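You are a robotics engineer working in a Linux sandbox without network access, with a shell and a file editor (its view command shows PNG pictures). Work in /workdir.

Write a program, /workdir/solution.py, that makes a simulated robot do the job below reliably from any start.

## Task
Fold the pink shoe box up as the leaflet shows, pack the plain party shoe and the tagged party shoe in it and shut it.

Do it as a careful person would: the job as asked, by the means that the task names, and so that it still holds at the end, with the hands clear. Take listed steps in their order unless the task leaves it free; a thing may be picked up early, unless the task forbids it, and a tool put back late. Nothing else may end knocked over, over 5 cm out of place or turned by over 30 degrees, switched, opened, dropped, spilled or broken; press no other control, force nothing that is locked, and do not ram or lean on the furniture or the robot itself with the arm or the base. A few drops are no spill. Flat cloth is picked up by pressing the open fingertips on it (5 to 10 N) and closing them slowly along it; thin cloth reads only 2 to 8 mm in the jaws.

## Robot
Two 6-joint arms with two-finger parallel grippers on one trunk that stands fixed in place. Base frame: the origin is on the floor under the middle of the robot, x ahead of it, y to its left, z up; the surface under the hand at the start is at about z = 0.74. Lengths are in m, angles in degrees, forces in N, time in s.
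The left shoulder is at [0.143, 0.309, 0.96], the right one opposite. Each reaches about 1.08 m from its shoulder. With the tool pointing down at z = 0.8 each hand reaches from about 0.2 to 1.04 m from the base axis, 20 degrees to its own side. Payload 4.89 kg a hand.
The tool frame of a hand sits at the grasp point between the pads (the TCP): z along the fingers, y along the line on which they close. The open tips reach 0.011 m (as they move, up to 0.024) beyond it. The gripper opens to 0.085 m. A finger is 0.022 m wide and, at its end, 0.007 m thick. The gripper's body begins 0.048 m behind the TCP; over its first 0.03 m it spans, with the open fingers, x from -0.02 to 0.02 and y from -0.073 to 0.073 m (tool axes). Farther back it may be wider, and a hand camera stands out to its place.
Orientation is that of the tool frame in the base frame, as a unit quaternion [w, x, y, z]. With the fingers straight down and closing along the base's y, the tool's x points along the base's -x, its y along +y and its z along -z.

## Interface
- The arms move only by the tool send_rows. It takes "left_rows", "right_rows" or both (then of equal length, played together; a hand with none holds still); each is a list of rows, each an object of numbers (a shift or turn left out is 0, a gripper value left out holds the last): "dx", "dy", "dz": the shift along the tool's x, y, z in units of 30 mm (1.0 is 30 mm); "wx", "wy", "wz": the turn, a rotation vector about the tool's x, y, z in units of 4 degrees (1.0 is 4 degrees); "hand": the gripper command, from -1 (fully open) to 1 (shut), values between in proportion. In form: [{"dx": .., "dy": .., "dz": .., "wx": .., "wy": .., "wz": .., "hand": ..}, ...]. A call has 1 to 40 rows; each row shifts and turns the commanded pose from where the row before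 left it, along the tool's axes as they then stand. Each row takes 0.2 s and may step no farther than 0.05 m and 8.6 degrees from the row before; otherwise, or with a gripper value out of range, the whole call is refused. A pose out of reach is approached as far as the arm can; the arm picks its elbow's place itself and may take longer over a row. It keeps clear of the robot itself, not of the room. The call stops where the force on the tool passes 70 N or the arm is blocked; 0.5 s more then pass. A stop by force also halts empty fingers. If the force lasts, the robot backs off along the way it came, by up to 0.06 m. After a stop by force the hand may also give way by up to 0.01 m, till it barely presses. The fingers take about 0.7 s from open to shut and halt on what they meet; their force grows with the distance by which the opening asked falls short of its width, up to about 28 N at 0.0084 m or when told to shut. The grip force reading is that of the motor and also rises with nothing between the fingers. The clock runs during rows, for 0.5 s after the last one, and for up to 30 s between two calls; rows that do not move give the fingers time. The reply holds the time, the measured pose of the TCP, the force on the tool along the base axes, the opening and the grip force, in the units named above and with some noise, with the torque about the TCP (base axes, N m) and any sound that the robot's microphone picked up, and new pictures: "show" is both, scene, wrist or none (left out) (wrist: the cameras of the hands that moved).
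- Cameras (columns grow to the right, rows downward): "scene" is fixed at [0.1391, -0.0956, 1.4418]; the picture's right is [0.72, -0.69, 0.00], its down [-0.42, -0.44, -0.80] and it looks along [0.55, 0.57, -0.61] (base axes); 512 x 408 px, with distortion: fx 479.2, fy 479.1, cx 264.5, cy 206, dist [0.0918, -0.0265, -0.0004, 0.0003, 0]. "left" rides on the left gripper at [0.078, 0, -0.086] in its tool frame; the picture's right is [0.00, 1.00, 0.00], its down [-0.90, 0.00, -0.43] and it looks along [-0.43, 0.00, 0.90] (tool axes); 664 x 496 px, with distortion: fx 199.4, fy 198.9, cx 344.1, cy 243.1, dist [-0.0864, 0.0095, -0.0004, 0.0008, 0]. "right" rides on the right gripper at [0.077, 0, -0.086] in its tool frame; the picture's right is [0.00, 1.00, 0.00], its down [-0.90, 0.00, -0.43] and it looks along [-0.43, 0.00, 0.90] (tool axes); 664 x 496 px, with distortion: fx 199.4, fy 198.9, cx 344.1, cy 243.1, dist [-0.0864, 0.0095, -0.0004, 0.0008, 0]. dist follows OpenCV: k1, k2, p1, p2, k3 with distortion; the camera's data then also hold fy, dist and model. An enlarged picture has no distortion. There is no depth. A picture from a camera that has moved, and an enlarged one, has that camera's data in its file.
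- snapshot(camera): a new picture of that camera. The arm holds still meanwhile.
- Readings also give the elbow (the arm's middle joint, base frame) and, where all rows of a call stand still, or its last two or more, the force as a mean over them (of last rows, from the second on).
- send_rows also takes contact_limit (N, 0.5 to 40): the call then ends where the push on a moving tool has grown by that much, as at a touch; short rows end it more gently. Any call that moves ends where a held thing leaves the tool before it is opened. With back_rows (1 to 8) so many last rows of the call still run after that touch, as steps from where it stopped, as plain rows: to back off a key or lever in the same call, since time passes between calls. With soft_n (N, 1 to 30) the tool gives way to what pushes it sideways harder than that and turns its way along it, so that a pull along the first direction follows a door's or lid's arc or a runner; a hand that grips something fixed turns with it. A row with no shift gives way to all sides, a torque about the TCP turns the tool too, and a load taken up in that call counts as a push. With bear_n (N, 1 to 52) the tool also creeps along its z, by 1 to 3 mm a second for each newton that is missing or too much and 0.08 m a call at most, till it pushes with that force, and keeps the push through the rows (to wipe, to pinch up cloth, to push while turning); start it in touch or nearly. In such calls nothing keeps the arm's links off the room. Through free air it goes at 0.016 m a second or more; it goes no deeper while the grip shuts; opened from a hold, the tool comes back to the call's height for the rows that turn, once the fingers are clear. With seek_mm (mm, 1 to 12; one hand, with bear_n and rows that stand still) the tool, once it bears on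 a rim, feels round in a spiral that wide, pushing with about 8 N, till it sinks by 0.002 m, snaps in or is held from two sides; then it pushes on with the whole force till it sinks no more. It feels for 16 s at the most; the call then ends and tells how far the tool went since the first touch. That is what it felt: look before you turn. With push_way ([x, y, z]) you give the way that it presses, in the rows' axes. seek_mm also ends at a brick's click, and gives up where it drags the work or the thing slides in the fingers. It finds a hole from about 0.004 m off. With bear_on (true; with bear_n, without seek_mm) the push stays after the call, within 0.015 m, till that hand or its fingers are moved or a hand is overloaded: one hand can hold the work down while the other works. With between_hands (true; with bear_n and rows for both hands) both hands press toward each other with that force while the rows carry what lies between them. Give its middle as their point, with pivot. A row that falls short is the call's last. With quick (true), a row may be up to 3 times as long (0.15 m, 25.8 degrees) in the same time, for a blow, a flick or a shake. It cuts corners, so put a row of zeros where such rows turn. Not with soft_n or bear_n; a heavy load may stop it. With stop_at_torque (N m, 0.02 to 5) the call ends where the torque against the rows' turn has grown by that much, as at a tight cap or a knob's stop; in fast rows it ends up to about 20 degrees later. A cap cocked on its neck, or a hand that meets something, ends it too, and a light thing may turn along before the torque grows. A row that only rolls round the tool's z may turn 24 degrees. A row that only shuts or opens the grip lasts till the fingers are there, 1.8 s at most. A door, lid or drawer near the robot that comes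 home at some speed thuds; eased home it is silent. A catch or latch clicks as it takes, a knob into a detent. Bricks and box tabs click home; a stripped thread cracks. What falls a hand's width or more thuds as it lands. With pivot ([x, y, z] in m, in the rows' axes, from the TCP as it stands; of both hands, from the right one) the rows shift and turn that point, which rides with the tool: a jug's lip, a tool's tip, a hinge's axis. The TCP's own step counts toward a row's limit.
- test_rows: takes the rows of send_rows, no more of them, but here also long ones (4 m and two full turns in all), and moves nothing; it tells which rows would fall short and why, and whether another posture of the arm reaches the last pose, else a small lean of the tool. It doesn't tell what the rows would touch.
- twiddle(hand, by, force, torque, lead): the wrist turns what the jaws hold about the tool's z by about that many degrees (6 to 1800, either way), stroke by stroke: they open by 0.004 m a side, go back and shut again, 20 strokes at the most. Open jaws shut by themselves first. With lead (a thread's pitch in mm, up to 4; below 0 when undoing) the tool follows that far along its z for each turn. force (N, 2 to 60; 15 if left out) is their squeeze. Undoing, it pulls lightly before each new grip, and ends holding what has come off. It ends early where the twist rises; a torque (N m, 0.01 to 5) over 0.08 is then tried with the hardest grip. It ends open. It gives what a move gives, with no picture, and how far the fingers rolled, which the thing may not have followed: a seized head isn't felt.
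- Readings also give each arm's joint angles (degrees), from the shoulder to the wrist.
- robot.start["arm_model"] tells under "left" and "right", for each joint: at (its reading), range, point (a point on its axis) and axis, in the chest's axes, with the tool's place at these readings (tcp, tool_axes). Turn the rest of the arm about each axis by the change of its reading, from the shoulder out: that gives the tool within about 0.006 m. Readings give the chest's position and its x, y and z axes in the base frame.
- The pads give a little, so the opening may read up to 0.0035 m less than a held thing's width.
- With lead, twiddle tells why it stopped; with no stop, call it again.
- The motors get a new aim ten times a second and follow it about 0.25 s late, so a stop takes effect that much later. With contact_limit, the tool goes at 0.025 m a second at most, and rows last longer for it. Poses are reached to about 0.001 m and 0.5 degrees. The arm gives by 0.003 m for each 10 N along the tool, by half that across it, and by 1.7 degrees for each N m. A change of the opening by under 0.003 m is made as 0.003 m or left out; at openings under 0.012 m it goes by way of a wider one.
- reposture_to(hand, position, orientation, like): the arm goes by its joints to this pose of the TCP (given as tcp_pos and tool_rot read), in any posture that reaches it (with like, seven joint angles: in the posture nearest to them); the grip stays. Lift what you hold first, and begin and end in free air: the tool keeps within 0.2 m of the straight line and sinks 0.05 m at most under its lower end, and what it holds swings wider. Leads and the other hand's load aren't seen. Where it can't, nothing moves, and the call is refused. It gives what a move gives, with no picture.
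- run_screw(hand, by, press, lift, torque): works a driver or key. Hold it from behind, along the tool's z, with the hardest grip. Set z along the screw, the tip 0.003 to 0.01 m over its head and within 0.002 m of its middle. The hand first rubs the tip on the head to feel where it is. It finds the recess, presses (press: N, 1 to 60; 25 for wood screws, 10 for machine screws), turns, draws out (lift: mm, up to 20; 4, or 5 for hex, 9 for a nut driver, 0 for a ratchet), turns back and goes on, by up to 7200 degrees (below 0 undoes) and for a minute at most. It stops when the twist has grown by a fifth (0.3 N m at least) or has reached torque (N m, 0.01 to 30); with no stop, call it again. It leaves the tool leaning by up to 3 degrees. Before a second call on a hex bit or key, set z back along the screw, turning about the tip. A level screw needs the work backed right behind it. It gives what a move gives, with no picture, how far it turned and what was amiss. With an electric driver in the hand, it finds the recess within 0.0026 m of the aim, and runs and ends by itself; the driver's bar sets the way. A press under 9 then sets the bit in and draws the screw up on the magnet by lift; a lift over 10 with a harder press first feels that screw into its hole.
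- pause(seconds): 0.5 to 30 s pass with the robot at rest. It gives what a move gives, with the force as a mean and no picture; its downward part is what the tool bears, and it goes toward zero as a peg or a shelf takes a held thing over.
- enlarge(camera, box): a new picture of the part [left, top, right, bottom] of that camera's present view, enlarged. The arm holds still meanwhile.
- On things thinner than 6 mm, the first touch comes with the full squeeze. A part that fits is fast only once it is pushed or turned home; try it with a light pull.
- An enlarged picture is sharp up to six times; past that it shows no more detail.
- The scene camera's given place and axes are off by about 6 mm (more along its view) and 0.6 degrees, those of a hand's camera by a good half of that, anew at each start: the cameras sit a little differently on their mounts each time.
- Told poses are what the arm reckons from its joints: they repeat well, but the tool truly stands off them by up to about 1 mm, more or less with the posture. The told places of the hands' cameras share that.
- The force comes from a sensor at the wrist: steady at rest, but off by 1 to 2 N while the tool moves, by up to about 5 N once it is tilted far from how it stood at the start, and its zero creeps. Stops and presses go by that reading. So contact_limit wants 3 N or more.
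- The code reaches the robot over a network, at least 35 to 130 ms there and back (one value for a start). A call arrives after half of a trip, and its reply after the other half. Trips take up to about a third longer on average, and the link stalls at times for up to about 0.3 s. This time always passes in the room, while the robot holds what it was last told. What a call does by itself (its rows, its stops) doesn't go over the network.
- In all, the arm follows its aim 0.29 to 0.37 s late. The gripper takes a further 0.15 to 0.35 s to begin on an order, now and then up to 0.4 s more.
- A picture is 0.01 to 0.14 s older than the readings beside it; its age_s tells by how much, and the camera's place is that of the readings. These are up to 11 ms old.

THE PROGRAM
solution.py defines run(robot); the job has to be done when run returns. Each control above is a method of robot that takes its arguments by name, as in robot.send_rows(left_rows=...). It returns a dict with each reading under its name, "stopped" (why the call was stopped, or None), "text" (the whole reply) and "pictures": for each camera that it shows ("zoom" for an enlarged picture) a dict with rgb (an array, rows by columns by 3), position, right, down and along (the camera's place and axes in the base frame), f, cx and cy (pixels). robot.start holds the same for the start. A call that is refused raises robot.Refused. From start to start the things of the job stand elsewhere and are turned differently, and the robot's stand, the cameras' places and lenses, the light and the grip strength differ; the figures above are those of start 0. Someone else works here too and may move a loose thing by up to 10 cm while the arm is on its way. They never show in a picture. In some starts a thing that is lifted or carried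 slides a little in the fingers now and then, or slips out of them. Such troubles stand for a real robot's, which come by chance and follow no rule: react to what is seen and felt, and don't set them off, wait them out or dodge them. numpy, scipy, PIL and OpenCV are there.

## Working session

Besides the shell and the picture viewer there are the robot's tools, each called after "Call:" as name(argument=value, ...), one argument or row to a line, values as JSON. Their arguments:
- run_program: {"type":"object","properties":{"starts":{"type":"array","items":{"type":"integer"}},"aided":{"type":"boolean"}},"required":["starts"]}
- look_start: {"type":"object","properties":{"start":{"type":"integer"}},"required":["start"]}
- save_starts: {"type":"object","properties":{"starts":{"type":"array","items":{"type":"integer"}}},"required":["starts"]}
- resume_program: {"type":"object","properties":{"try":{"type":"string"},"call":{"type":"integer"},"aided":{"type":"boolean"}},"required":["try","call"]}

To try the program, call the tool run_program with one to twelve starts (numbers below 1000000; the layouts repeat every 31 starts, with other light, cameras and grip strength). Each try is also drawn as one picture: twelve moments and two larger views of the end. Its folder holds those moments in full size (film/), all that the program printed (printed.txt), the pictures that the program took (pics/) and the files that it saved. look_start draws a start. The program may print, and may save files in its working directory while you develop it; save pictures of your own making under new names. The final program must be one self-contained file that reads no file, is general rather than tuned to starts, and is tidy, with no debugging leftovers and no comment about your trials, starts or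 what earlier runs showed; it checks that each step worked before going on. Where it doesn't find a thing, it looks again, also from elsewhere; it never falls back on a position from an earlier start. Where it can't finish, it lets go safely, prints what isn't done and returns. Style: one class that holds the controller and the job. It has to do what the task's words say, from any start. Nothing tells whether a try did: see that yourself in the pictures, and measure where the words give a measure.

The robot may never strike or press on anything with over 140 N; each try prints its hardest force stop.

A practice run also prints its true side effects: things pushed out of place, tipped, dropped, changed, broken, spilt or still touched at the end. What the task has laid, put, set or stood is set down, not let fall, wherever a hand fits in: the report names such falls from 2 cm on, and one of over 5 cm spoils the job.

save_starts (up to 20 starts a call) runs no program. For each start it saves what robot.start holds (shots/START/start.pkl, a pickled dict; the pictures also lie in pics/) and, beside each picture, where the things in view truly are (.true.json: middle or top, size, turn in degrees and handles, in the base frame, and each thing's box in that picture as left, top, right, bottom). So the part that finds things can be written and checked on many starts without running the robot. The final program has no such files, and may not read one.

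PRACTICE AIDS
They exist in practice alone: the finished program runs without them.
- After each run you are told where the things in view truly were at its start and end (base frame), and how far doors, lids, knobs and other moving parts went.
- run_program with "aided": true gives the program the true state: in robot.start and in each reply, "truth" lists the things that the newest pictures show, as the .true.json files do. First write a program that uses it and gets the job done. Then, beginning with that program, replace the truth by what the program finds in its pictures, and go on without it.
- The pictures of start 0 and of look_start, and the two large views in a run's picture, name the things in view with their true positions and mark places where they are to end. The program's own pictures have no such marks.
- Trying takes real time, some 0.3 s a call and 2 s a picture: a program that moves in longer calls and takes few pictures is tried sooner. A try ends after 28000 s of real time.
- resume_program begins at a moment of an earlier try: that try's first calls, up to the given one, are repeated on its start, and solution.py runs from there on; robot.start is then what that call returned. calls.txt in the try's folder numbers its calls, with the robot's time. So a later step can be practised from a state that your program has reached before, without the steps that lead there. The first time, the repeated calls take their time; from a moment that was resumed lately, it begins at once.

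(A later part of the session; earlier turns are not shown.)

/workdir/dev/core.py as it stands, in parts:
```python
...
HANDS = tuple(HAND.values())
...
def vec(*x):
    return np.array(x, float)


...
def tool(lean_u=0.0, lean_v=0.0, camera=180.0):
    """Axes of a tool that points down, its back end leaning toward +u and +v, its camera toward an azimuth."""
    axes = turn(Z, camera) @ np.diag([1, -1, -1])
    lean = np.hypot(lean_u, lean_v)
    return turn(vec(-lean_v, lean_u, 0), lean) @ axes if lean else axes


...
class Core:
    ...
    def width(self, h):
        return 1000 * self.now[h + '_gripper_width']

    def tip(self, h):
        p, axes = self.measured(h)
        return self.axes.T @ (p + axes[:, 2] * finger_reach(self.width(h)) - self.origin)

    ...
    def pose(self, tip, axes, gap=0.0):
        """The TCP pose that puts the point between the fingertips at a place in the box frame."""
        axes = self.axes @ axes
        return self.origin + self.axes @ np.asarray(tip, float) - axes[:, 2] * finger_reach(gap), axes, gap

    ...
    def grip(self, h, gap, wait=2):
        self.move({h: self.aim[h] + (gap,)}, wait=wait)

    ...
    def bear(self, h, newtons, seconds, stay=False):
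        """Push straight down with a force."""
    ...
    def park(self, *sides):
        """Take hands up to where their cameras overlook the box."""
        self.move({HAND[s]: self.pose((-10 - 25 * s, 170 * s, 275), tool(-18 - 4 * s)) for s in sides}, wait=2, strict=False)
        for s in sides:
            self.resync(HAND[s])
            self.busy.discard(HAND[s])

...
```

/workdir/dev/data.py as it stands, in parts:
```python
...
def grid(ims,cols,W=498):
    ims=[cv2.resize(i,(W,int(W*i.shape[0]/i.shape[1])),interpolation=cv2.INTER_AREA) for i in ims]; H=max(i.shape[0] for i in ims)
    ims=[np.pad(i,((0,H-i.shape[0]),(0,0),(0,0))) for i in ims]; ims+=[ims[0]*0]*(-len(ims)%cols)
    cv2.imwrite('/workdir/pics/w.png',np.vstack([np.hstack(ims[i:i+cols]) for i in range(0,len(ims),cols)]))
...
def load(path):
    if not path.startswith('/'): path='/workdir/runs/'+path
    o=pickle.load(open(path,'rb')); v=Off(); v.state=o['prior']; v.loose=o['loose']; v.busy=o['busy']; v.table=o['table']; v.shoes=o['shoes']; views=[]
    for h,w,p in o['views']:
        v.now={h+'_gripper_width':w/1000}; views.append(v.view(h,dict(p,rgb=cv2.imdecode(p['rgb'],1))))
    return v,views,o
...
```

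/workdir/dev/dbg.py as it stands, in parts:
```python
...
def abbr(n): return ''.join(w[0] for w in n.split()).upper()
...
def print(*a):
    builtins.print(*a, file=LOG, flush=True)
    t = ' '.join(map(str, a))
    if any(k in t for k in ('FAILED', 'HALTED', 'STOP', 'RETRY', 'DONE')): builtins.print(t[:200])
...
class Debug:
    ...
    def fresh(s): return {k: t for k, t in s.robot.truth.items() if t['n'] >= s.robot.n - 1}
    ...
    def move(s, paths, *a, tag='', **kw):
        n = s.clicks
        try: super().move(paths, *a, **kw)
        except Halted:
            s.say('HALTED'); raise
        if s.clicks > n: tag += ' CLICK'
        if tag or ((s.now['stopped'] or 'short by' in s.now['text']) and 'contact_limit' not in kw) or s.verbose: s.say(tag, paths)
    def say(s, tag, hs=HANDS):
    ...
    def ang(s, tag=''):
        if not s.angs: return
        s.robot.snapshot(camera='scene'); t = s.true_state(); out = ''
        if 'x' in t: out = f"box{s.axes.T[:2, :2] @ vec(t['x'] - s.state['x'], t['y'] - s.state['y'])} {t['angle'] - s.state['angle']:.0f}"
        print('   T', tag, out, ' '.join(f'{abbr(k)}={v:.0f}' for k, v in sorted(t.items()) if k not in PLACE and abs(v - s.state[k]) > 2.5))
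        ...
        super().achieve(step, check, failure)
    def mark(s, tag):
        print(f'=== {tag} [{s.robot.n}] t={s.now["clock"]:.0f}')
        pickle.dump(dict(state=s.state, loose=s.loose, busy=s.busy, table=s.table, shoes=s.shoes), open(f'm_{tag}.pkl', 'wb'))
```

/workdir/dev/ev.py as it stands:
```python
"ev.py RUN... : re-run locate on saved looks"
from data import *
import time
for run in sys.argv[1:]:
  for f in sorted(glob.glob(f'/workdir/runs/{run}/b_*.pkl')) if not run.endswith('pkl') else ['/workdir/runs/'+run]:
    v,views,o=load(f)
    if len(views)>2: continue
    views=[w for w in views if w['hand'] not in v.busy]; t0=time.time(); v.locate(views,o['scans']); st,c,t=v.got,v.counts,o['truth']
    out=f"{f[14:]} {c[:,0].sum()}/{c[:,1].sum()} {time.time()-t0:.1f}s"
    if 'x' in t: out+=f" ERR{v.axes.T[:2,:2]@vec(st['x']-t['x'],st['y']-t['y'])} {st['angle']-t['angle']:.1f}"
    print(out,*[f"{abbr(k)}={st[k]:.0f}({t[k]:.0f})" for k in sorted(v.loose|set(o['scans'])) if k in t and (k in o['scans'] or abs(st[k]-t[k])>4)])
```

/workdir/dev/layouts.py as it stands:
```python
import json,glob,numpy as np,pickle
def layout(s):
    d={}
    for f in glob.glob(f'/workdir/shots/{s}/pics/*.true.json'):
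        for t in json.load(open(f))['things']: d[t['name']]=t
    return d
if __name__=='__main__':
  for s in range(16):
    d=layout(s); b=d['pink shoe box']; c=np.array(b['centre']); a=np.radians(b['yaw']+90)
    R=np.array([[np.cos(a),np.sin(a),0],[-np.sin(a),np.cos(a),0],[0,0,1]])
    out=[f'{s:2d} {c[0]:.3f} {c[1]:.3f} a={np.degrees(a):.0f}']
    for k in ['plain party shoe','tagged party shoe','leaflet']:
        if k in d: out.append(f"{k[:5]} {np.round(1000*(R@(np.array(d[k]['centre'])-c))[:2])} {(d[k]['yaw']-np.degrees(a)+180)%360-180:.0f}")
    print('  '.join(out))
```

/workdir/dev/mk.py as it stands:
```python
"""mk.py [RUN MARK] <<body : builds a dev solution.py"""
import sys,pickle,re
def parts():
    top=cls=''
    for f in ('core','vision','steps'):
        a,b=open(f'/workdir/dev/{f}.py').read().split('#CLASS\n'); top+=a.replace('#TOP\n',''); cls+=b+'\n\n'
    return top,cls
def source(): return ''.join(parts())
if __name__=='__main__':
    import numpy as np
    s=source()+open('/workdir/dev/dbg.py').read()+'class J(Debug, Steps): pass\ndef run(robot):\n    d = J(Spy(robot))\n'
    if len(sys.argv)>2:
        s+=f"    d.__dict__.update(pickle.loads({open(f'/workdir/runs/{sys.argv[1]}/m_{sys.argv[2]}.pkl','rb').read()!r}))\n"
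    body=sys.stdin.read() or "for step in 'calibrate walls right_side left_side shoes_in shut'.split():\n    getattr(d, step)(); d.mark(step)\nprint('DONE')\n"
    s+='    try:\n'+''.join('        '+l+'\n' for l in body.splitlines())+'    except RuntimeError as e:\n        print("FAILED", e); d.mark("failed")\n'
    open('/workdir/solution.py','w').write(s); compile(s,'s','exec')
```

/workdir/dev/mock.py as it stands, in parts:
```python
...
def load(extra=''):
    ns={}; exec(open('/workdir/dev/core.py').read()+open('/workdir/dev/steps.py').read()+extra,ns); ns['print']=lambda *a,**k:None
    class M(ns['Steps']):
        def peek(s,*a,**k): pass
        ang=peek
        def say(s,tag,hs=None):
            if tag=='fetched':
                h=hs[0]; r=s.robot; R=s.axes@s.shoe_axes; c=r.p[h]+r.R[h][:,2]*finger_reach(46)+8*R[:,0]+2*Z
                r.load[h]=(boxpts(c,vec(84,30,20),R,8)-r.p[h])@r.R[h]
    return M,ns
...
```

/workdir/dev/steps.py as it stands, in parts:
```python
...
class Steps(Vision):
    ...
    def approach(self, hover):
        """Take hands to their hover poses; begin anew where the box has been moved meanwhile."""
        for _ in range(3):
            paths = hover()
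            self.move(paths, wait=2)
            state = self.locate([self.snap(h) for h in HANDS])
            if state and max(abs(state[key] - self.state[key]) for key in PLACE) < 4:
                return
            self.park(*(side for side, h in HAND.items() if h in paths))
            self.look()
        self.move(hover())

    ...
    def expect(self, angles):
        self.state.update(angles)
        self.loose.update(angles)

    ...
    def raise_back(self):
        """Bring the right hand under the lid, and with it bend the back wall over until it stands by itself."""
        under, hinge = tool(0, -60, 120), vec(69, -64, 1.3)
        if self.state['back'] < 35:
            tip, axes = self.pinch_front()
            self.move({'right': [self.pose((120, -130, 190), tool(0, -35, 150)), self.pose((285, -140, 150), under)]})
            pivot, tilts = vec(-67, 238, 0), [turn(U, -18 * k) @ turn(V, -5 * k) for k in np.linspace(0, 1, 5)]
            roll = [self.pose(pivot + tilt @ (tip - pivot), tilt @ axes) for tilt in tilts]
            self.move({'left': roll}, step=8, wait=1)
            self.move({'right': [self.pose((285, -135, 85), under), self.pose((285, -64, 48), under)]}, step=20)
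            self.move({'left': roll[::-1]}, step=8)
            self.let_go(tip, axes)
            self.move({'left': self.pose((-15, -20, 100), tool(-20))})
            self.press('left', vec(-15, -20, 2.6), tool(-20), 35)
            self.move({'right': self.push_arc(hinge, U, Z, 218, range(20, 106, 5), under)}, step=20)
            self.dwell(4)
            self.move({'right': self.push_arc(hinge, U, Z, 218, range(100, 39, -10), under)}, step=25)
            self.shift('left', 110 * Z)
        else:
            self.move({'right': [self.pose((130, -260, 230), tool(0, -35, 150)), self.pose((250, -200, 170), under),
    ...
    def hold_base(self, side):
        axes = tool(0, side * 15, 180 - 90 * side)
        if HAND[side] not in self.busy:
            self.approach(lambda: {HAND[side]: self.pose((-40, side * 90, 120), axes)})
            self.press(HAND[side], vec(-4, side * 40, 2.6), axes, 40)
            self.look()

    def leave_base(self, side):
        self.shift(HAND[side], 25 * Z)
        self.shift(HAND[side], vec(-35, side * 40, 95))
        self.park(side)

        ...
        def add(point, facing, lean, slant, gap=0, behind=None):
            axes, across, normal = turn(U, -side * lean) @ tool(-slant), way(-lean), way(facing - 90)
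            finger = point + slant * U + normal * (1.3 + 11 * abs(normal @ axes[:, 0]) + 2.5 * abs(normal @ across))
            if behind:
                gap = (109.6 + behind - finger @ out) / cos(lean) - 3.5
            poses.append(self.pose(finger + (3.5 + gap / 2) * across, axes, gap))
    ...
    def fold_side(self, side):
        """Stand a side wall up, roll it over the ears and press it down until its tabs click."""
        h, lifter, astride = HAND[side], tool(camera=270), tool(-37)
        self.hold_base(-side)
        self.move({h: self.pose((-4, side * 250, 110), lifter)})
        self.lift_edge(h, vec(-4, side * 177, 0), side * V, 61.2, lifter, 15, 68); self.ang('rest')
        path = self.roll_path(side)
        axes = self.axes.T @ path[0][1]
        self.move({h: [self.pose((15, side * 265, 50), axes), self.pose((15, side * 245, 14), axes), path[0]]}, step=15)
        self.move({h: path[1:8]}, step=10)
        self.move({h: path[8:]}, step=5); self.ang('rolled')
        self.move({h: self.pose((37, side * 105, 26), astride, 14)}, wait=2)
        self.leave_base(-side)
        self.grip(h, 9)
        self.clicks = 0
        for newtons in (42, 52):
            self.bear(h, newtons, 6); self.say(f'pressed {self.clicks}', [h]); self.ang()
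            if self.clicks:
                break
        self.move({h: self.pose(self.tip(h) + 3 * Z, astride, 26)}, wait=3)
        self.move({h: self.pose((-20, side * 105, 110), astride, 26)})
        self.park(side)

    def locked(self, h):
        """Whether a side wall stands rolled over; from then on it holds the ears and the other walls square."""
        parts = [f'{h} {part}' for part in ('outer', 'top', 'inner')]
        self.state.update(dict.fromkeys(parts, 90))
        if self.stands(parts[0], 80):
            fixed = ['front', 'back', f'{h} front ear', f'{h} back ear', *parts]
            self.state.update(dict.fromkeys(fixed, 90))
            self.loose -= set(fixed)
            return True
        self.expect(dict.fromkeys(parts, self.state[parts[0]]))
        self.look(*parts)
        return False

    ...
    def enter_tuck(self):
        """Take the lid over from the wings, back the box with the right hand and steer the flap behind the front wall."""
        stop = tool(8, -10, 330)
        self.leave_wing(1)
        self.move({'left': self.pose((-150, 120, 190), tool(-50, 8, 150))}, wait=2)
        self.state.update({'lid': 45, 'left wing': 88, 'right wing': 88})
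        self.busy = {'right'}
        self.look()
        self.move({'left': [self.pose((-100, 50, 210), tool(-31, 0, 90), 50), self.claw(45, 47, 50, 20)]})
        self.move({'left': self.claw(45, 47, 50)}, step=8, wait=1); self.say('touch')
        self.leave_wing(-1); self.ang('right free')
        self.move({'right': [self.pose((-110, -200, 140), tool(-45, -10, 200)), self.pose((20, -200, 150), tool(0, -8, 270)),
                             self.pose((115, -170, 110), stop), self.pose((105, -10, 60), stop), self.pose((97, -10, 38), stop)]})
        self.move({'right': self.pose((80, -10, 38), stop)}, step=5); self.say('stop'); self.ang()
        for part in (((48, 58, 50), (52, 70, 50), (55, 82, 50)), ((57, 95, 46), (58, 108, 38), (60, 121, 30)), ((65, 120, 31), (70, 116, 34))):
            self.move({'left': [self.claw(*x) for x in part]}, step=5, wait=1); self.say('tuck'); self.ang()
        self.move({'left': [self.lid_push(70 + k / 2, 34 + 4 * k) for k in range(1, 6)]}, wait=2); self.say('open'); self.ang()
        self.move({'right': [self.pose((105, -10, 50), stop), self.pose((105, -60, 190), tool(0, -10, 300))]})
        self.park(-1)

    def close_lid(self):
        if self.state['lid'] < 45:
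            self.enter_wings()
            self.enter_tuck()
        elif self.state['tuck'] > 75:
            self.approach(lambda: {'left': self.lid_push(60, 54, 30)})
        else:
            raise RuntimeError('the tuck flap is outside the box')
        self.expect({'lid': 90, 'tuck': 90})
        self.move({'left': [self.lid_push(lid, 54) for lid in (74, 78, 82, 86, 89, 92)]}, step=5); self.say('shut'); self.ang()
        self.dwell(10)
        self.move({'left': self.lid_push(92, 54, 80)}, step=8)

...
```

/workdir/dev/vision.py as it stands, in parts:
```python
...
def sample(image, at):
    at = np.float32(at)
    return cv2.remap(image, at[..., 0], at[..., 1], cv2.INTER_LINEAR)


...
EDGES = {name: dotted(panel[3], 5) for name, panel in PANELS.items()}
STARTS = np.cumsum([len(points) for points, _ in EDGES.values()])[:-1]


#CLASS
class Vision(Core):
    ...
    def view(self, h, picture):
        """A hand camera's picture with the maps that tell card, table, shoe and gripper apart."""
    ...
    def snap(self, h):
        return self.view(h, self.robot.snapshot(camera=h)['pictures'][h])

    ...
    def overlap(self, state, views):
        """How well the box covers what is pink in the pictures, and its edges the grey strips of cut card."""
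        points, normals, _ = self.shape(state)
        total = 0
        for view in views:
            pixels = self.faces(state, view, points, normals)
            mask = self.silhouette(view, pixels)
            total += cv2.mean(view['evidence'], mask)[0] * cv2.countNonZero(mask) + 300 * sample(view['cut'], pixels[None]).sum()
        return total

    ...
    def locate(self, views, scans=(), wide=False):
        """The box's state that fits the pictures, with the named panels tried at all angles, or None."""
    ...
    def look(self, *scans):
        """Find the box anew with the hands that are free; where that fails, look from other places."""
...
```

View /workdir/pics/w.png

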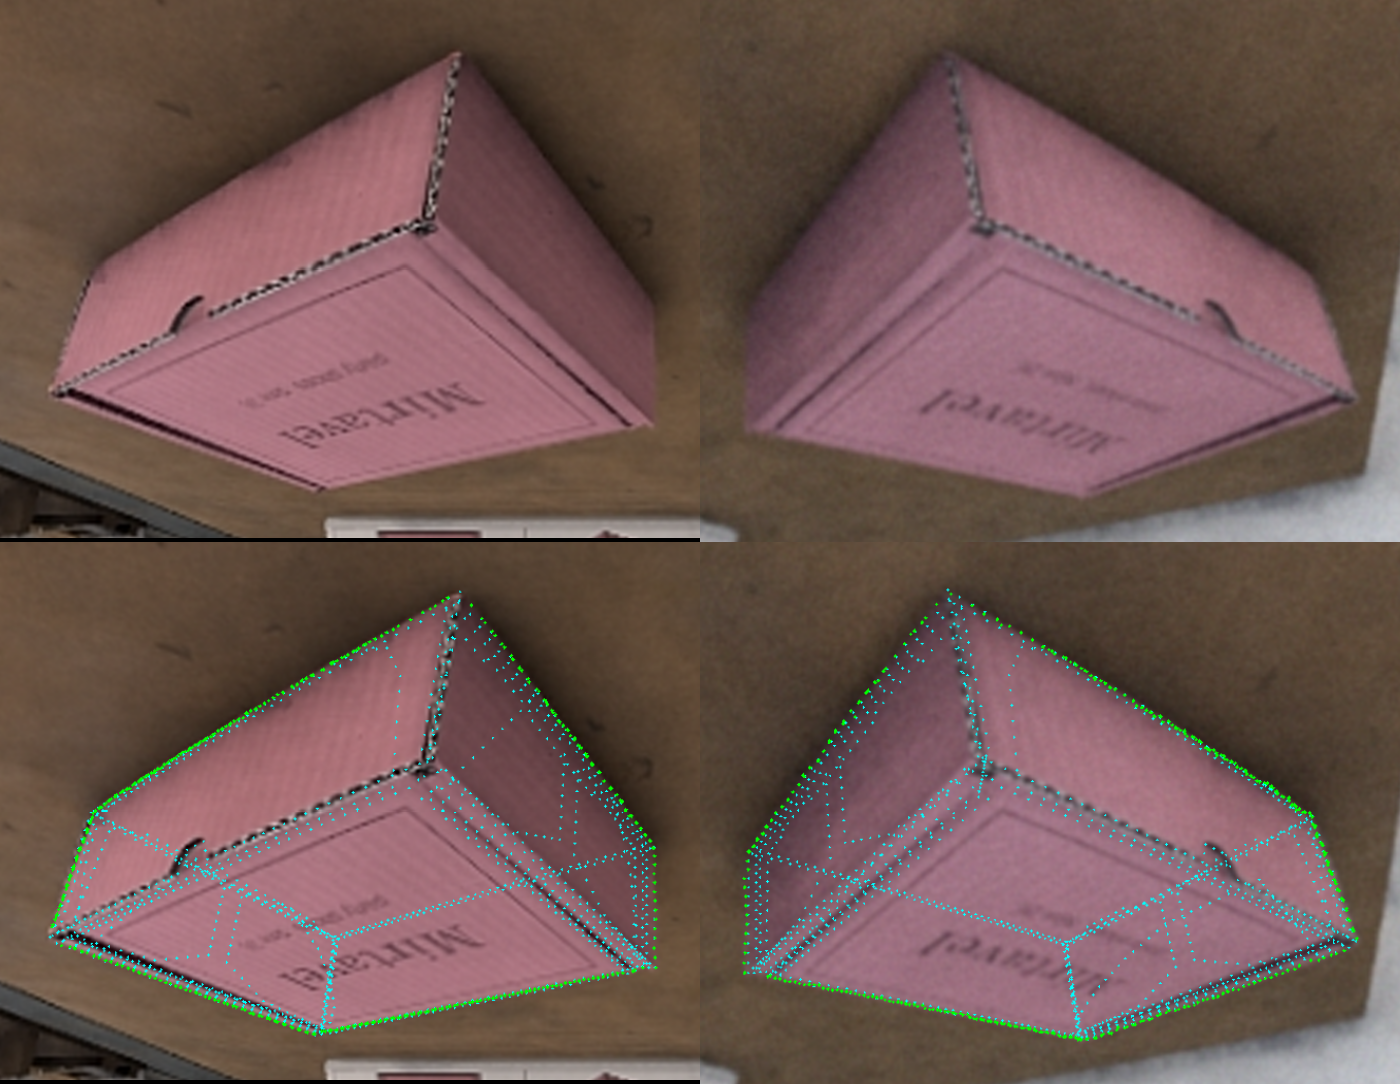

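```bash
cd /workdir; python3 - <<'EOF'
p='dev/vision.py'; s=open(p).read()
s=s.replace("300 * sample(view['cut'], pixels[None]).sum()","300 * sample(view['cut'], pixels[None, EARS]).sum()")
s=s.replace("and its edges the grey strips of cut card","and its ears' edges the grey strips of cut card")
s=s.replace("STARTS = np.cumsum([len(points) for points, _ in EDGES.values()])[:-1]\n","STARTS = np.cumsum([len(points) for points, _ in EDGES.values()])[:-1]\nEARS = np.concatenate([['ear' in name] * len(points) for name, (points, _) in EDGES.items()])\n")
open(p,'w').write(s)
p='dev/steps.py'; s=open(p).read()
s=s.replace("""        self.busy = {'right'}
        self.look()
""","""        self.loose, self.busy = set(), {'right'}
        self.look()
""")
s=s.replace("self.expect({'lid': 90, 'tuck': 90})","self.expect({'lid': 90, 'tuck': 90, 'left wing': 88, 'right wing': 88})")
open(p,'w').write(s)
EOF
cat > dev/st.py <<'EOF'
"st.py RUN FILE : make a mark 'x' from a saved look"
import pickle,sys
o=pickle.load(open(f'/workdir/runs/{sys.argv[1]}/{sys.argv[2]}.pkl','rb'))
pickle.dump(dict(state=o.get('state',o['prior']),loose=o['loose'],busy=o['busy'],table=o['table'],shoes=o['shoes']),open(f'/workdir/runs/{sys.argv[1]}/m_x.pkl','wb'))
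EOF
cd dev; python3 ev.py 057_start1/b_295.pkl 057_start4/b_282.pkl 057_start2/b_359.pkl 057_start2/b_358.pkl 2>&1 | cut -c1-200| tail -5; cd ..; sed -n 102,124p runs/057_start3/calls.txt | tr '\n' ';'; python3 dev/st.py 057_start3 b_102
python3 dev/mk.py 057_start3 x <<'EOF'
d.angs = True
h, side, astride = 'right', -1, tool(-37)
d.gap[h] = 14; d.aim[h] = d.pose((37, side * 105, 26), astride, 14)[:2]
d.say('astride'); d.ang()
d.leave_base(1); d.say('left'); d.ang()
d.grip(h, 9); d.say('grip'); d.ang()
d.move({'left': d.pose((0, 20, 110), tool(0, 35, 90))}); d.robot.snapshot(camera='left')
for n in (20, 30, 42):
    d.bear(h, n, 4); d.say(f'pressed {n} {d.clicks}'); d.ang(); d.robot.snapshot(camera='left')
EOF
```

```text
              ~~~~^^^
  File "/workdir/dev/data.py", line 18, in load
    o=pickle.load(open(path,'rb')); v=Off(); v.state=o['prior']; v.loose=o['loose']; v.busy=o['busy']; v.table=o['table']; v.shoes=o['shoes']; views=[]
                  ~~~~^^^^^^^^^^^
FileNotFoundError: [Errno 2] No such file or directory: '/workdir/runs/057_start2/b_359.pkl'
102 280.2 s snapshot;103 283.7 s send_rows;104 285.9 s send_rows;105 287.7 s send_rows;106 290.1 s send_rows;107 291.5 s send_rows;108 298.4 s send_rows;109 302.1 s pause;110 305.1 s send_rows;111 309.7 s send_rows;112 313.9 s send_rows;113 318.1 s send_rows;114 319.1 s send_rows;115 320.5 s send_rows;116 322.3 s send_rows;117 323.8 s send_rows;118 327.4 s send_rows;119 329.9 s send_rows;120 336.7 s send_rows;121 338.2 s send_rows;122 339.6 s send_rows;123 341.2 s send_rows;124 342.7 s send_rows;
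```

Call:
resume_program(
  try="057_start3",
  call=115,
  aided=true,
)

```text
start 3: the program ran to its end; ended at 349 s after 21 calls; force stops 0; side effects: shoebox right side is still touched; shoebox right roll is still touched; shoebox right inner is still touched; picture: runs/058_start3/film.png
truly, at the start (base frame, m): pink shoe box middle [0.614, 0.001, 0.741], turned -161.0 degrees; plain party shoe middle [0.885, 0.152, 0.76], turned -36.0 degrees; pink shoe box inside top [0.616, -0.003, 0.743], turned -161.0 degrees; tagged party shoe middle [0.628, -0.35, 0.76], turned -16.0 degrees; pink shoe box tuck flap middle [0.709, -0.278, 0.741], turned to -0.0 degrees (shut 90.0, open 0.0); pink shoe box left front ear middle [0.711, 0.139, 0.741], turned to -0.0 degrees (shut 90.0, open 0.0); pink shoe box lid middle [0.679, -0.188, 0.741], turned to -0.0 degrees (shut 90.0, open 0.0); pink shoe box right lid wing middle [0.565, -0.229, 0.741], turned to 0.0 degrees (shut 90.0, open 0.0); leaflet middle [0.942, -0.327, 0.873], turned -135.0 degrees; steel shank middle [0.486, -0.524, 0.779], turned 135.0 degrees; pink shoe box front wall middle [0.582, 0.096, 0.741], turned to 0.0 degrees (shut 90.0, open 0.0); pink shoe box left lid wing middle [0.794, -0.151, 0.741], turned to 0.0 degrees (shut 90.0, open 0.0); pink shoe box left wall top middle [0.78, 0.057, 0.741], turned to 0.0 degrees (shut 90.0, open 0.0); pink shoe box left outer wall middle [0.747, 0.046, 0.741], turned to 0.0 degrees (shut 90.0, open 0.0); pink shoe box left inner wall middle [0.813, 0.068, 0.741], turned to 0.0 degrees (shut 90.0, open 0.0); pink shoe box back wall middle [0.647, -0.094, 0.741], turned to -0.0 degrees (shut 90.0, open 0.0)
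truly, at the end (base frame, m): pink shoe box middle [0.616, 0.023, 0.742], turned -133.0 degrees; plain party shoe middle [0.885, 0.152, 0.76], turned -36.0 degrees; pink shoe box inside top [0.619, 0.02, 0.743], turned -133.0 degrees; tagged party shoe middle [0.628, -0.35, 0.76], turned -17.0 degrees; pink shoe box right back ear middle [0.572, -0.08, 0.773], turned to 89.6 degrees (shut 90.0, open 0.0); pink shoe box right inner wall middle [0.546, -0.051, 0.774], turned to 95.1 degrees (shut 90.0, open 0.0); pink shoe box right outer wall middle [0.541, -0.056, 0.773], turned to 89.6 degrees (shut 90.0, open 0.0); pink shoe box right wall top middle [0.544, -0.054, 0.805], turned to 85.3 degrees (shut 90.0, open 0.0); pink shoe box right front ear middle [0.515, -0.027, 0.773], turned to 89.6 degrees (shut 90.0, open 0.0); pink shoe box lid middle [0.669, -0.028, 0.872], turned to 0.2 degrees (shut 90.0, open 0.0); pink shoe box left lid wing middle [0.752, 0.06, 0.874], turned to 0.1 degrees (shut 90.0, open 0.0); pink shoe box right lid wing middle [0.586, -0.115, 0.874], turned to -0.2 degrees (shut 90.0, open 0.0); pink shoe box back wall middle [0.667, -0.025, 0.773], turned to 88.1 degrees (shut 90.0, open 0.0); pink shoe box front wall middle [0.565, 0.071, 0.773], turned to 88.0 degrees (shut 90.0, open 0.0); pink shoe box tuck flap middle [0.67, -0.029, 0.967], turned to 1.2 degrees (shut 90.0, open 0.0); pink shoe box left back ear middle [0.769, 0.057, 0.771], turned to -35.2 degrees (shut 90.0, open 0.0)
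truly, parts that move: pink shoe box tuck flap turns from 90 (shut) to 0 (open) degrees: -0 at the start, -0 to 1.5 on the way, 1.2 at the end; pink shoe box left front ear turns from 90 (shut) to 0 (open) degrees: -0 at the start, -51.7 to -0 on the way, -26.5 at the end; pink shoe box lid turns from 90 (shut) to 0 (open) degrees: -0 at the start, -6 to 9.6 on the way, 0.2 at the end; pink shoe box right lid wing turns from 90 (shut) to 0 (open) degrees: 0 at the start, -0.3 to 6.3 on the way, -0.2 at the end; pink shoe box front wall turns from 90 (shut) to 0 (open) degrees: 0 at the start, 0 to 152.9 on the way, 88 at the end; pink shoe box left lid wing turns from 90 (shut) to 0 (open) degrees: 0 at the start, 0 to 0.9 on the way, 0.1 at the end; pink shoe box left wall top turns from 90 (shut) to 0 (open) degrees: 0 at the start, -0.7 to 1.8 on the way, -0.6 at the end; pink shoe box left outer wall turns from 90 (shut) to 0 (open) degrees: 0 at the start, 0 to 4.1 on the way, 0.1 at the end
[19] pressed 42 2 |l [ -0 21 110] F[ 1 -1 0] w0.0 |r [ 35 -103 12] F[ 0 -0 2] w10.5 STOP in row 4 (right hand): the held thing left the tool; the commanded pose is now the measured one
```

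```bash
cd /workdir; cat runs/058_start3/log.txt; ls runs/058_start3/pics | tr '\n' ' '
```

```text
[0] astride |l [-3 42 5] F[-3 -2 40] w0.0 |r [ 36 -103 26] F[-1 7 2] w15.9
   T  box[0.5 1.5] 0 RBE=90 RFE=90 RI=124 RO=90 RT=50
[4] left |r [ 38 -105 26] F[1 0 1] w15.6
   T  box[ 1.2 -3.5] 0 RBE=90 RFE=90 RI=123 RO=90 RT=48
[6] grip |r [ 37 -106 25] F[1 1 0] w11.7
   T  box[-0.9 -2.8] 0 RBE=90 RFE=90 RI=122 RO=90 RT=54
[10] pressed 20 0 |l [ -0 20 110] F[ 1 -1 1] w0.0 |r [ 36 -106 16] F[ 1 -4 21] w10.8
   T  box[-0.2 -2.1] 0 RBE=90 RFE=90 RI=109 RO=90 RT=69
[13] pressed 30 0 |l [ -0 20 110] F[ 1 -1 1] w0.0 |r [ 36 -106 15] F[ 1 -6 31] w10.8
   T  box[-0.9 -1.4] 0 RBE=90 RFE=90 RI=109 RO=90 RT=70
[19] pressed 42 2 |l [ -0 21 110] F[ 1 -1 0] w0.0 |r [ 35 -103 12] F[ 0 -0 2] w10.5 STOP in row 4 (right hand): the held thing left the tool; the commanded pose is now the measured one
   T  box[-1.6  0.7] 2 B=88 F=88 RBE=90 RFE=90 RI=95 RO=90 RT=85
147_scene.json 147_scene.png 151_scene.json 151_scene.png 153_scene.json 153_scene.png 155_left.json 155_left.png 157_scene.json 157_scene.png 158_left.json 158_left.png 160_scene.json 160_scene.png 161_left.json 161_left.png 166_scene.json 166_scene.png 167_left.json 167_left.png 
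```

```bash
cd /workdir/dev; python3 - <<'EOF'
from data import *
grid([cv2.imread(f'/workdir/runs/058_start3/pics/{n}_left.png')[120:330,200:480] for n in (155,158,161,167)],2,700)
EOF
```

```text
(no output)
```

View /workdir/pics/w.png

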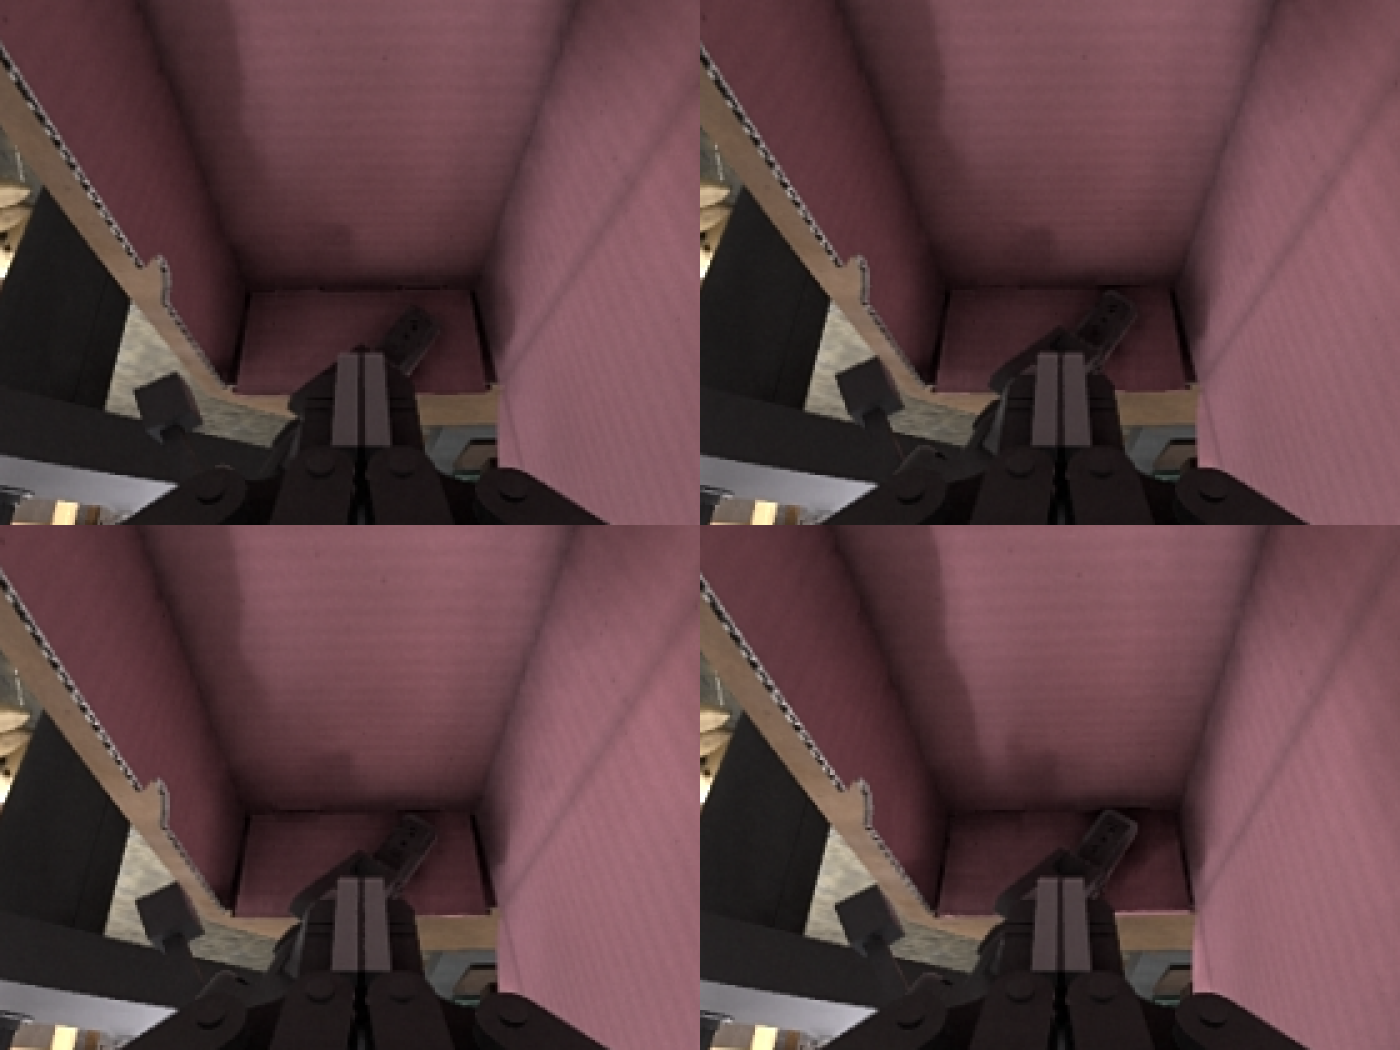

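```bash
cd /workdir; for s in 1 2 4; do grep -h pressed runs/057_start$s/log.txt | while read l; do n=$(echo $l | sed 's/\[\([0-9]*\)\].*/\1/'); sed -n "$((n-3)),${n}p" runs/057_start$s/calls.txt | tr '\n' ';'; echo; done; done
python3 dev/mk.py 057_start3 x <<'EOF'
d.angs = True
h, side, astride = 'right', -1, tool(-37)
d.gap[h] = 14; d.aim[h] = d.pose((37, side * 105, 26), astride, 14)[:2]
d.leave_base(1)
d.grip(h, 8); d.say('grip'); d.ang()
for z in (20, 14, 10, 6, 3, 0, -3, -6):
    d.move({h: d.pose((37, side * 105, z), astride, 8)}, step=2, wait=3, strict=False, retries=0); d.say(f'z {z} {d.clicks} gf {d.now["right_gripper_force"]}'); d.ang()
EOF
```

```text
118 313.9 s send_rows;119 316.5 s send_rows;120 318.3 s send_rows;121 325.0 s send_rows;
173 459.4 s send_rows;174 461.7 s send_rows;175 464.0 s send_rows;176 470.7 s send_rows;
191 502.9 s send_rows;192 506.4 s send_rows;193 507.7 s send_rows;194 514.3 s send_rows;
246 648.0 s send_rows;247 650.5 s send_rows;248 652.6 s send_rows;249 659.3 s send_rows;
116 318.2 s send_rows;117 320.7 s send_rows;118 323.0 s send_rows;119 329.7 s send_rows;
170 463.8 s send_rows;171 465.5 s send_rows;172 467.5 s send_rows;173 474.2 s send_rows;
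```

Call:
resume_program(
  try="057_start3",
  call=115,
  aided=true,
)

```text
start 3: the program ran to its end; ended at 349 s after 21 calls; force stops 0; side effects: shoebox right side is still touched; shoebox right roll is still touched; shoebox right inner is still touched; picture: runs/059_start3/film.png
truly, at the start (base frame, m): pink shoe box middle [0.614, 0.001, 0.741], turned -161.0 degrees; plain party shoe middle [0.885, 0.152, 0.76], turned -36.0 degrees; pink shoe box inside top [0.616, -0.003, 0.743], turned -161.0 degrees; tagged party shoe middle [0.628, -0.35, 0.76], turned -16.0 degrees; pink shoe box tuck flap middle [0.709, -0.278, 0.741], turned to -0.0 degrees (shut 90.0, open 0.0); pink shoe box left front ear middle [0.711, 0.139, 0.741], turned to -0.0 degrees (shut 90.0, open 0.0); pink shoe box lid middle [0.679, -0.188, 0.741], turned to -0.0 degrees (shut 90.0, open 0.0); pink shoe box right lid wing middle [0.565, -0.229, 0.741], turned to 0.0 degrees (shut 90.0, open 0.0); leaflet middle [0.942, -0.327, 0.873], turned -135.0 degrees; steel shank middle [0.486, -0.524, 0.779], turned 135.0 degrees; pink shoe box front wall middle [0.582, 0.096, 0.741], turned to 0.0 degrees (shut 90.0, open 0.0); pink shoe box left lid wing middle [0.794, -0.151, 0.741], turned to 0.0 degrees (shut 90.0, open 0.0); pink shoe box left wall top middle [0.78, 0.057, 0.741], turned to 0.0 degrees (shut 90.0, open 0.0); pink shoe box left outer wall middle [0.747, 0.046, 0.741], turned to 0.0 degrees (shut 90.0, open 0.0); pink shoe box left inner wall middle [0.813, 0.068, 0.741], turned to 0.0 degrees (shut 90.0, open 0.0); pink shoe box back wall middle [0.647, -0.094, 0.741], turned to -0.0 degrees (shut 90.0, open 0.0)
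truly, at the end (base frame, m): pink shoe box middle [0.618, 0.023, 0.742], turned -134.0 degrees; plain party shoe middle [0.885, 0.152, 0.76], turned -36.0 degrees; tagged party shoe middle [0.628, -0.35, 0.76], turned -17.0 degrees; pink shoe box right back ear middle [0.572, -0.08, 0.773], turned to 89.6 degrees (shut 90.0, open 0.0); pink shoe box right inner wall middle [0.547, -0.05, 0.773], turned to 87.7 degrees (shut 90.0, open 0.0); pink shoe box right outer wall middle [0.542, -0.055, 0.773], turned to 89.6 degrees (shut 90.0, open 0.0); pink shoe box right wall top middle [0.544, -0.053, 0.804], turned to 92.7 degrees (shut 90.0, open 0.0); pink shoe box right front ear middle [0.517, -0.026, 0.773], turned to 89.6 degrees (shut 90.0, open 0.0); pink shoe box right lid wing middle [0.586, -0.115, 0.874], turned to -0.2 degrees (shut 90.0, open 0.0); pink shoe box back wall middle [0.668, -0.026, 0.774], turned to 88.2 degrees (shut 90.0, open 0.0); pink shoe box front wall middle [0.567, 0.072, 0.773], turned to 88.1 degrees (shut 90.0, open 0.0); pink shoe box lid middle [0.67, -0.028, 0.872], turned to 0.3 degrees (shut 90.0, open 0.0); pink shoe box left lid wing middle [0.753, 0.059, 0.875], turned to 0.1 degrees (shut 90.0, open 0.0); pink shoe box tuck flap middle [0.671, -0.029, 0.968], turned to 1.2 degrees (shut 90.0, open 0.0); pink shoe box left back ear middle [0.771, 0.056, 0.772], turned to -35.2 degrees (shut 90.0, open 0.0); pink shoe box left outer wall middle [0.715, 0.124, 0.742], turned to 0.1 degrees (shut 90.0, open 0.0)
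truly, parts that move: pink shoe box tuck flap turns from 90 (shut) to 0 (open) degrees: -0 at the start, -0 to 1.3 on the way, 1.2 at the end; pink shoe box left front ear turns from 90 (shut) to 0 (open) degrees: -0 at the start, -26.6 to -0 on the way, -26.6 at the end; pink shoe box lid turns from 90 (shut) to 0 (open) degrees: -0 at the start, -0 to 0.4 on the way, 0.3 at the end; pink shoe box right lid wing turns from 90 (shut) to 0 (open) degrees: 0 at the start, -0.3 to 0 on the way, -0.2 at the end; pink shoe box front wall turns from 90 (shut) to 0 (open) degrees: 0 at the start, 0 to 88.1 on the way, 88.1 at the end; pink shoe box left lid wing turns from 90 (shut) to 0 (open) degrees: 0 at the start, 0 to 0.1 on the way, 0.1 at the end; pink shoe box left wall top turns from 90 (shut) to 0 (open) degrees: 0 at the start, -0.6 to 0 on the way, -0.6 at the end; pink shoe box left outer wall turns from 90 (shut) to 0 (open) degrees: 0 at the start, 0 to 0.1 on the way, 0.1 at the end
[14] |r [ 36 -106 14] F[1 0 2] w9.6 STOP in row 4 (right hand): the held thing left the tool; the commanded pose is now the measured one
[14] z 3 2 gf 4.0 |r [ 36 -106 14] F[1 0 2] w9.6 STOP in row 4 (right hand): the held thing left the tool; the commanded pose is now the measured one
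[16] |r [ 36 -105 14] F[-1 -0 4] w9.9 STOP in row 8 (right hand): the held thing left the tool; the commanded pose is now the measured one
[16] z 0 2 gf 4.1 |r [ 36 -105 14] F[-1 -0 4] w9.9 STOP in row 8 (right hand): the held thing left the tool; the commanded pose is now the measured one
[18] |r [ 36 -103 13] F[ 1 -1 4] w9.9 STOP in row 8 (right hand): the held thing left the tool; the commanded pose is now the measured one
[18] z -3 2 gf 4.1 |r [ 36 -103 13] F[ 1 -1 4] w9.9 STOP in row 8 (right hand): the held thing left the tool; the commanded pose is now the measured one
[20] |r [ 36 -103 13] F[ 0 -0 4] w9.9 STOP in row 10 (right hand): the held thing left the tool; the commanded pose is now the measured one
[20] z -6 2 gf 3.8 |r [ 36 -103 13] F[ 0 -0 4] w9.9 STOP in row 10 (right hand): the held thing left the tool; the commanded pose is now the measured one
```

```bash
cd /workdir; cut -c1-170 runs/059_start3/log.txt
```

```text
[4] grip |r [ 37 -107 26] F[ 1 -0 0] w10.8
   T  box[-0.9 -2.8] 0 RBE=90 RFE=90 RI=121 RO=90 RT=56
[6] z 20 0 gf 4.2 |r [ 37 -106 22] F[ 1 -2 6] w9.9
   T  box[-0.2 -2.1] 0 RBE=90 RFE=90 RI=120 RO=90 RT=59
[8] z 14 0 gf 3.7 |r [ 37 -106 18] F[ 1 -2 10] w9.6 err[-1 -1 4]
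   T  box[-0.2 -2.1] 0 RBE=90 RFE=90 RI=119 RO=90 RT=60
[10] z 10 0 gf 3.9 |r [ 36 -106 16] F[ 2 -4 17] w9.6 err[-1 -1 7]
   T  box[-0.2 -2.1] 0 RBE=90 RFE=90 RI=113 RO=90 RT=67
[12] CLICK |r [ 36 -106 15] F[ 1 -4 23] w9.9 err[-1 -1 9] ## heard: click, click
[12] z 6 2 gf 5.1 |r [ 36 -106 15] F[ 1 -4 23] w9.9 err[-1 -1 9] ## heard: click, click
   T  box[-0.2 -2.1] 0 B=88 F=88 RBE=90 RFE=90 RI=99 RO=90 RT=81
[14] |r [ 36 -106 14] F[1 0 2] w9.6 STOP in row 4 (right hand): the held thing left the tool; the commanded pose is now the measured one
[14] z 3 2 gf 4.0 |r [ 36 -106 14] F[1 0 2] w9.6 STOP in row 4 (right hand): the held thing left the tool; the commanded pose is now the measured one
   T  box[-0.2 -0.7] 0 B=88 F=88 RBE=90 RFE=90 RI=96 RO=90 RT=84
[16] |r [ 36 -105 14] F[-1 -0 4] w9.9 STOP in row 8 (right hand): the held thing left the tool; the commanded pose is now the measured one
[16] z 0 2 gf 4.1 |r [ 36 -105 14] F[-1 -0 4] w9.9 STOP in row 8 (right hand): the held thing left the tool; the commanded pose is now the measured one
   T  box[-0.9  0. ] 1 B=88 F=88 RBE=90 RFE=90 RI=94 RO=90 RT=86
[18] |r [ 36 -103 13] F[ 1 -1 4] w9.9 STOP in row 8 (right hand): the held thing left the tool; the commanded pose is now the measured one
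[18] z -3 2 gf 4.1 |r [ 36 -103 13] F[ 1 -1 4] w9.9 STOP in row 8 (right hand): the held thing left the tool; the commanded pose is now the measured one
   T  box[-0.2  0.8] 1 B=88 F=88 RBE=90 RFE=90 RI=92 RO=90 RT=88
[20] |r [ 36 -103 13] F[ 0 -0 4] w9.9 STOP in row 10 (right hand): the held thing left the tool; the commanded pose is now the measured one
[20] z -6 2 gf 3.8 |r [ 36 -103 13] F[ 0 -0 4] w9.9 STOP in row 10 (right hand): the held thing left the tool; the commanded pose is now the measured one
   T  box[-0.2  2.2] 1 B=88 F=88 RBE=90 RFE=90 RI=88 RO=90 RT=93
```

```bash
cd /workdir; python3 - <<'EOF'
p='dev/steps.py'; s=open(p).read()
a=s.index("        self.leave_base(-side)\n"); b=s.index("    def locked(")
s=s[:a]+'''        self.leave_base(-side)
        self.busy.add(h)
        self.clicks = 0
        self.expect({f'{h} {part}': 90 for part in ('outer', 'top', 'inner')})
        for gap, newtons in ((7.5, 40), (4.5, 50), (7.5, 52), (1, 52)):
            self.grip(h, gap)
            self.bear(h, newtons, 4); self.say(f'pressed {self.clicks}', [h]); self.ang()
            if self.clicks:
                break
        else:
            self.hold_base(-side)
        self.move({h: self.pose(self.tip(h) + 3 * Z, astride, 26)}, wait=3)
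        self.move({h: self.pose((-20, side * 105, 110), astride, 26)})
        self.park(side)

'''+s[b:]
s=s.replace("state = self.locate([self.snap(h) for h in HANDS])","state = self.locate([self.snap(h) for h in HANDS if h not in self.busy])")
s=s.replace("""            self.move({'left': roll}, step=8, wait=1)
            self.move({'right': [self.pose((285, -135, 85), under), self.pose((285, -64, 48), under)]}, step=20)
            self.move({'left': roll[::-1]}, step=8)
""","""            self.move({'left': roll}, step=8, wait=1); self.heights()
            self.move({'right': [self.pose((285, -135, 85), under), self.pose((285, -64, 48), under)]}, step=20); self.heights()
            self.move({'left': roll[::-1]}, step=8); self.heights()
""")
open(p,'w').write(s)
p='dev/dbg.py'; s=open(p).read()
s=s.replace("    def mark(s, tag):","""    def heights(s):
        if not s.angs: return
        s.robot.snapshot(camera='scene'); t = s.fresh()
        print('   H', *[f"{abbr(k[14:]) or 'base'}{((1000 * vec(*x['centre']) - s.origin) @ s.axes).round()}{x.get('now', '')}" for k, x in t.items() if k[14:] in ('', 'tuck flap', 'lid', 'right lid wing', 'front wall', 'back wall', 'left inner wall') and 'pink' in k], f'w{s.width("left"):.1f}')
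    def mark(s, tag):""")
open(p,'w').write(s)
EOF
python3 dev/st.py 057_start2 b_050
python3 dev/mk.py 057_start2 x <<'EOF'
d.angs = True
def stop(*a, **k): raise RuntimeError('enough')
d.let_go = stop
d.raise_back()
EOF
```

```text
(no output)
```

Call:
resume_program(
  try="057_start2",
  call=50,
  aided=true,
)

```text
start 2: the program ran to its end; ended at 134 s after 12 calls; force stops 0; side effects: shoebox front is still touched; shoebox right dust is still touched; picture: runs/060_start2/film.png
truly, at the start (base frame, m): pink shoe box middle [0.627, -0.085, 0.741], turned -129.0 degrees; plain party shoe middle [0.966, -0.06, 0.76], turned -65.0 degrees; pink shoe box inside top [0.63, -0.087, 0.743], turned -129.0 degrees; tagged party shoe middle [0.564, -0.384, 0.76], turned -53.0 degrees; pink shoe box right lid wing middle [0.706, -0.306, 0.741], turned to 0.0 degrees (shut 90.0, open 0.0); pink shoe box right back ear middle [0.618, -0.253, 0.741], turned to 0.0 degrees (shut 90.0, open 0.0); pink shoe box left front ear middle [0.637, 0.083, 0.741], turned to -0.0 degrees (shut 90.0, open 0.0); pink shoe box right inner wall middle [0.494, -0.246, 0.741], turned to 0.0 degrees (shut 90.0, open 0.0); pink shoe box right wall top middle [0.516, -0.22, 0.741], turned to 0.0 degrees (shut 90.0, open 0.0); pink shoe box left wall top middle [0.739, 0.05, 0.741], turned to 0.0 degrees (shut 90.0, open 0.0); pink shoe box left outer wall middle [0.716, 0.023, 0.741], turned to 0.0 degrees (shut 90.0, open 0.0); pink shoe box left inner wall middle [0.76, 0.077, 0.741], turned to 0.0 degrees (shut 90.0, open 0.0); pink shoe box right outer wall middle [0.538, -0.193, 0.741], turned to 0.0 degrees (shut 90.0, open 0.0); pink shoe box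 front wall middle [0.55, -0.021, 0.741], turned to 0.0 degrees (shut 90.0, open 0.0); leaflet middle [0.93, -0.395, 0.873], turned -137.0 degrees; pink shoe box lid middle [0.781, -0.212, 0.741], turned to -0.0 degrees (shut 90.0, open 0.0)
truly, at the end (base frame, m): pink shoe box middle [0.625, -0.01, 0.757], turned -136.0 degrees; plain party shoe middle [0.966, -0.06, 0.76], turned -65.0 degrees; pink shoe box inside top [0.627, -0.013, 0.759], turned -136.0 degrees; tagged party shoe middle [0.564, -0.384, 0.76], turned -53.0 degrees; pink shoe box front wall middle [0.577, 0.038, 0.774], turned to 101.3 degrees (shut 90.0, open 0.0); pink shoe box tuck flap middle [0.823, -0.215, 0.83], turned to -0.7 degrees (shut 90.0, open 0.0); pink shoe box right lid wing middle [0.674, -0.234, 0.807], turned to 7.4 degrees (shut 90.0, open 0.0); pink shoe box left front ear middle [0.662, 0.141, 0.774], turned to -27.4 degrees (shut 90.0, open 0.0); pink shoe box lid middle [0.76, -0.149, 0.805], turned to 1.6 degrees (shut 90.0, open 0.0); pink shoe box left outer wall middle [0.725, 0.088, 0.758], turned to 0.6 degrees (shut 90.0, open 0.0); pink shoe box left wall top middle [0.75, 0.112, 0.759], turned to 1.3 degrees (shut 90.0, open 0.0); pink shoe box right front ear middle [0.472, -0.044, 0.771], turned to -27.4 degrees (shut 90.0, open 0.0); pink shoe box back wall middle [0.693, -0.081, 0.779], turned to 2.2 degrees (shut 90.0, open 0.0); pink shoe box left inner wall middle [0.774, 0.136, 0.761], turned to 1.3 degrees (shut 90.0, open 0.0); pink shoe box right outer wall middle [0.524, -0.108, 0.756], turned to 1.7 degrees (shut 90.0, open 0.0); pink shoe box left back ear middle [0.79, 0.015, 0.779], turned to 0.1 degrees (shut 90.0, open 0.0)
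truly, parts that move: pink shoe box right lid wing turns from 90 (shut) to 0 (open) degrees: 0 at the start, 0 to 7.4 on the way, 7.4 at the end; pink shoe box right back ear turns from 90 (shut) to 0 (open) degrees: 0 at the start, 0 to 0.2 on the way, 0.2 at the end; pink shoe box left front ear turns from 90 (shut) to 0 (open) degrees: -0 at the start, -51.5 to -0 on the way, -27.4 at the end; pink shoe box right inner wall turns from 90 (shut) to 0 (open) degrees: 0 at the start, 0 to 0 on the way, -0 at the end; pink shoe box right wall top turns from 90 (shut) to 0 (open) degrees: 0 at the start, 0 to 0 on the way, -0 at the end; pink shoe box left wall top turns from 90 (shut) to 0 (open) degrees: 0 at the start, 0 to 1.8 on the way, 1.3 at the end; pink shoe box left outer wall turns from 90 (shut) to 0 (open) degrees: 0 at the start, 0 to 4.1 on the way, 0.6 at the end; pink shoe box left inner wall turns from 90 (shut) to 0 (open) degrees: 0 at the start, 0 to 1.6 on the way, 1.3 at the end
FAILED enough
```

```bash
cd /workdir; cut -c1-250 runs/060_start2/log.txt; cd dev; python3 - <<'EOF'
from data import *
grid([cv2.imread(f) for f in sorted(glob.glob('/workdir/runs/060_start2/pics/*scene.png'))[-3:]],3,512)
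EOF
```

```text
[3] look 525/629 min0.72 d[0.4 0.2] ERR[0.4 1.1] 0.1
   H base[-0.  9. 68.] LIW[  2. 211.  12.]1.6 FW[-72.  21. 104.]79.3 BW[100.   6.  60.]-0.0 RLW[ 200. -112.   88.]0.2 TF[293.  -1.  43.]0.0 w2.6
   H base[ 0. 17. 64.] LIW[-13. 220.  14.]1.6 FW[-70.  23. 102.]79.4 BW[101.  21.  52.]-0.1 RLW[209. -90.  73.]0.2 TF[293.  28.  29.]0.0 L[198.  26.  41.]-0.2 w4.0
   H base[-1. -0. 17.] LIW[ -2. 208.  21.]1.3 FW[-69.  -1.  34.]101.3 BW[98. -1. 39.]2.2 RLW[ 194. -121.   67.]7.4 TF[284.  -1.  90.]-0.7 L[193.   0.  65.]1.6 w3.3
FAILED enough
=== failed [12] t=134
```

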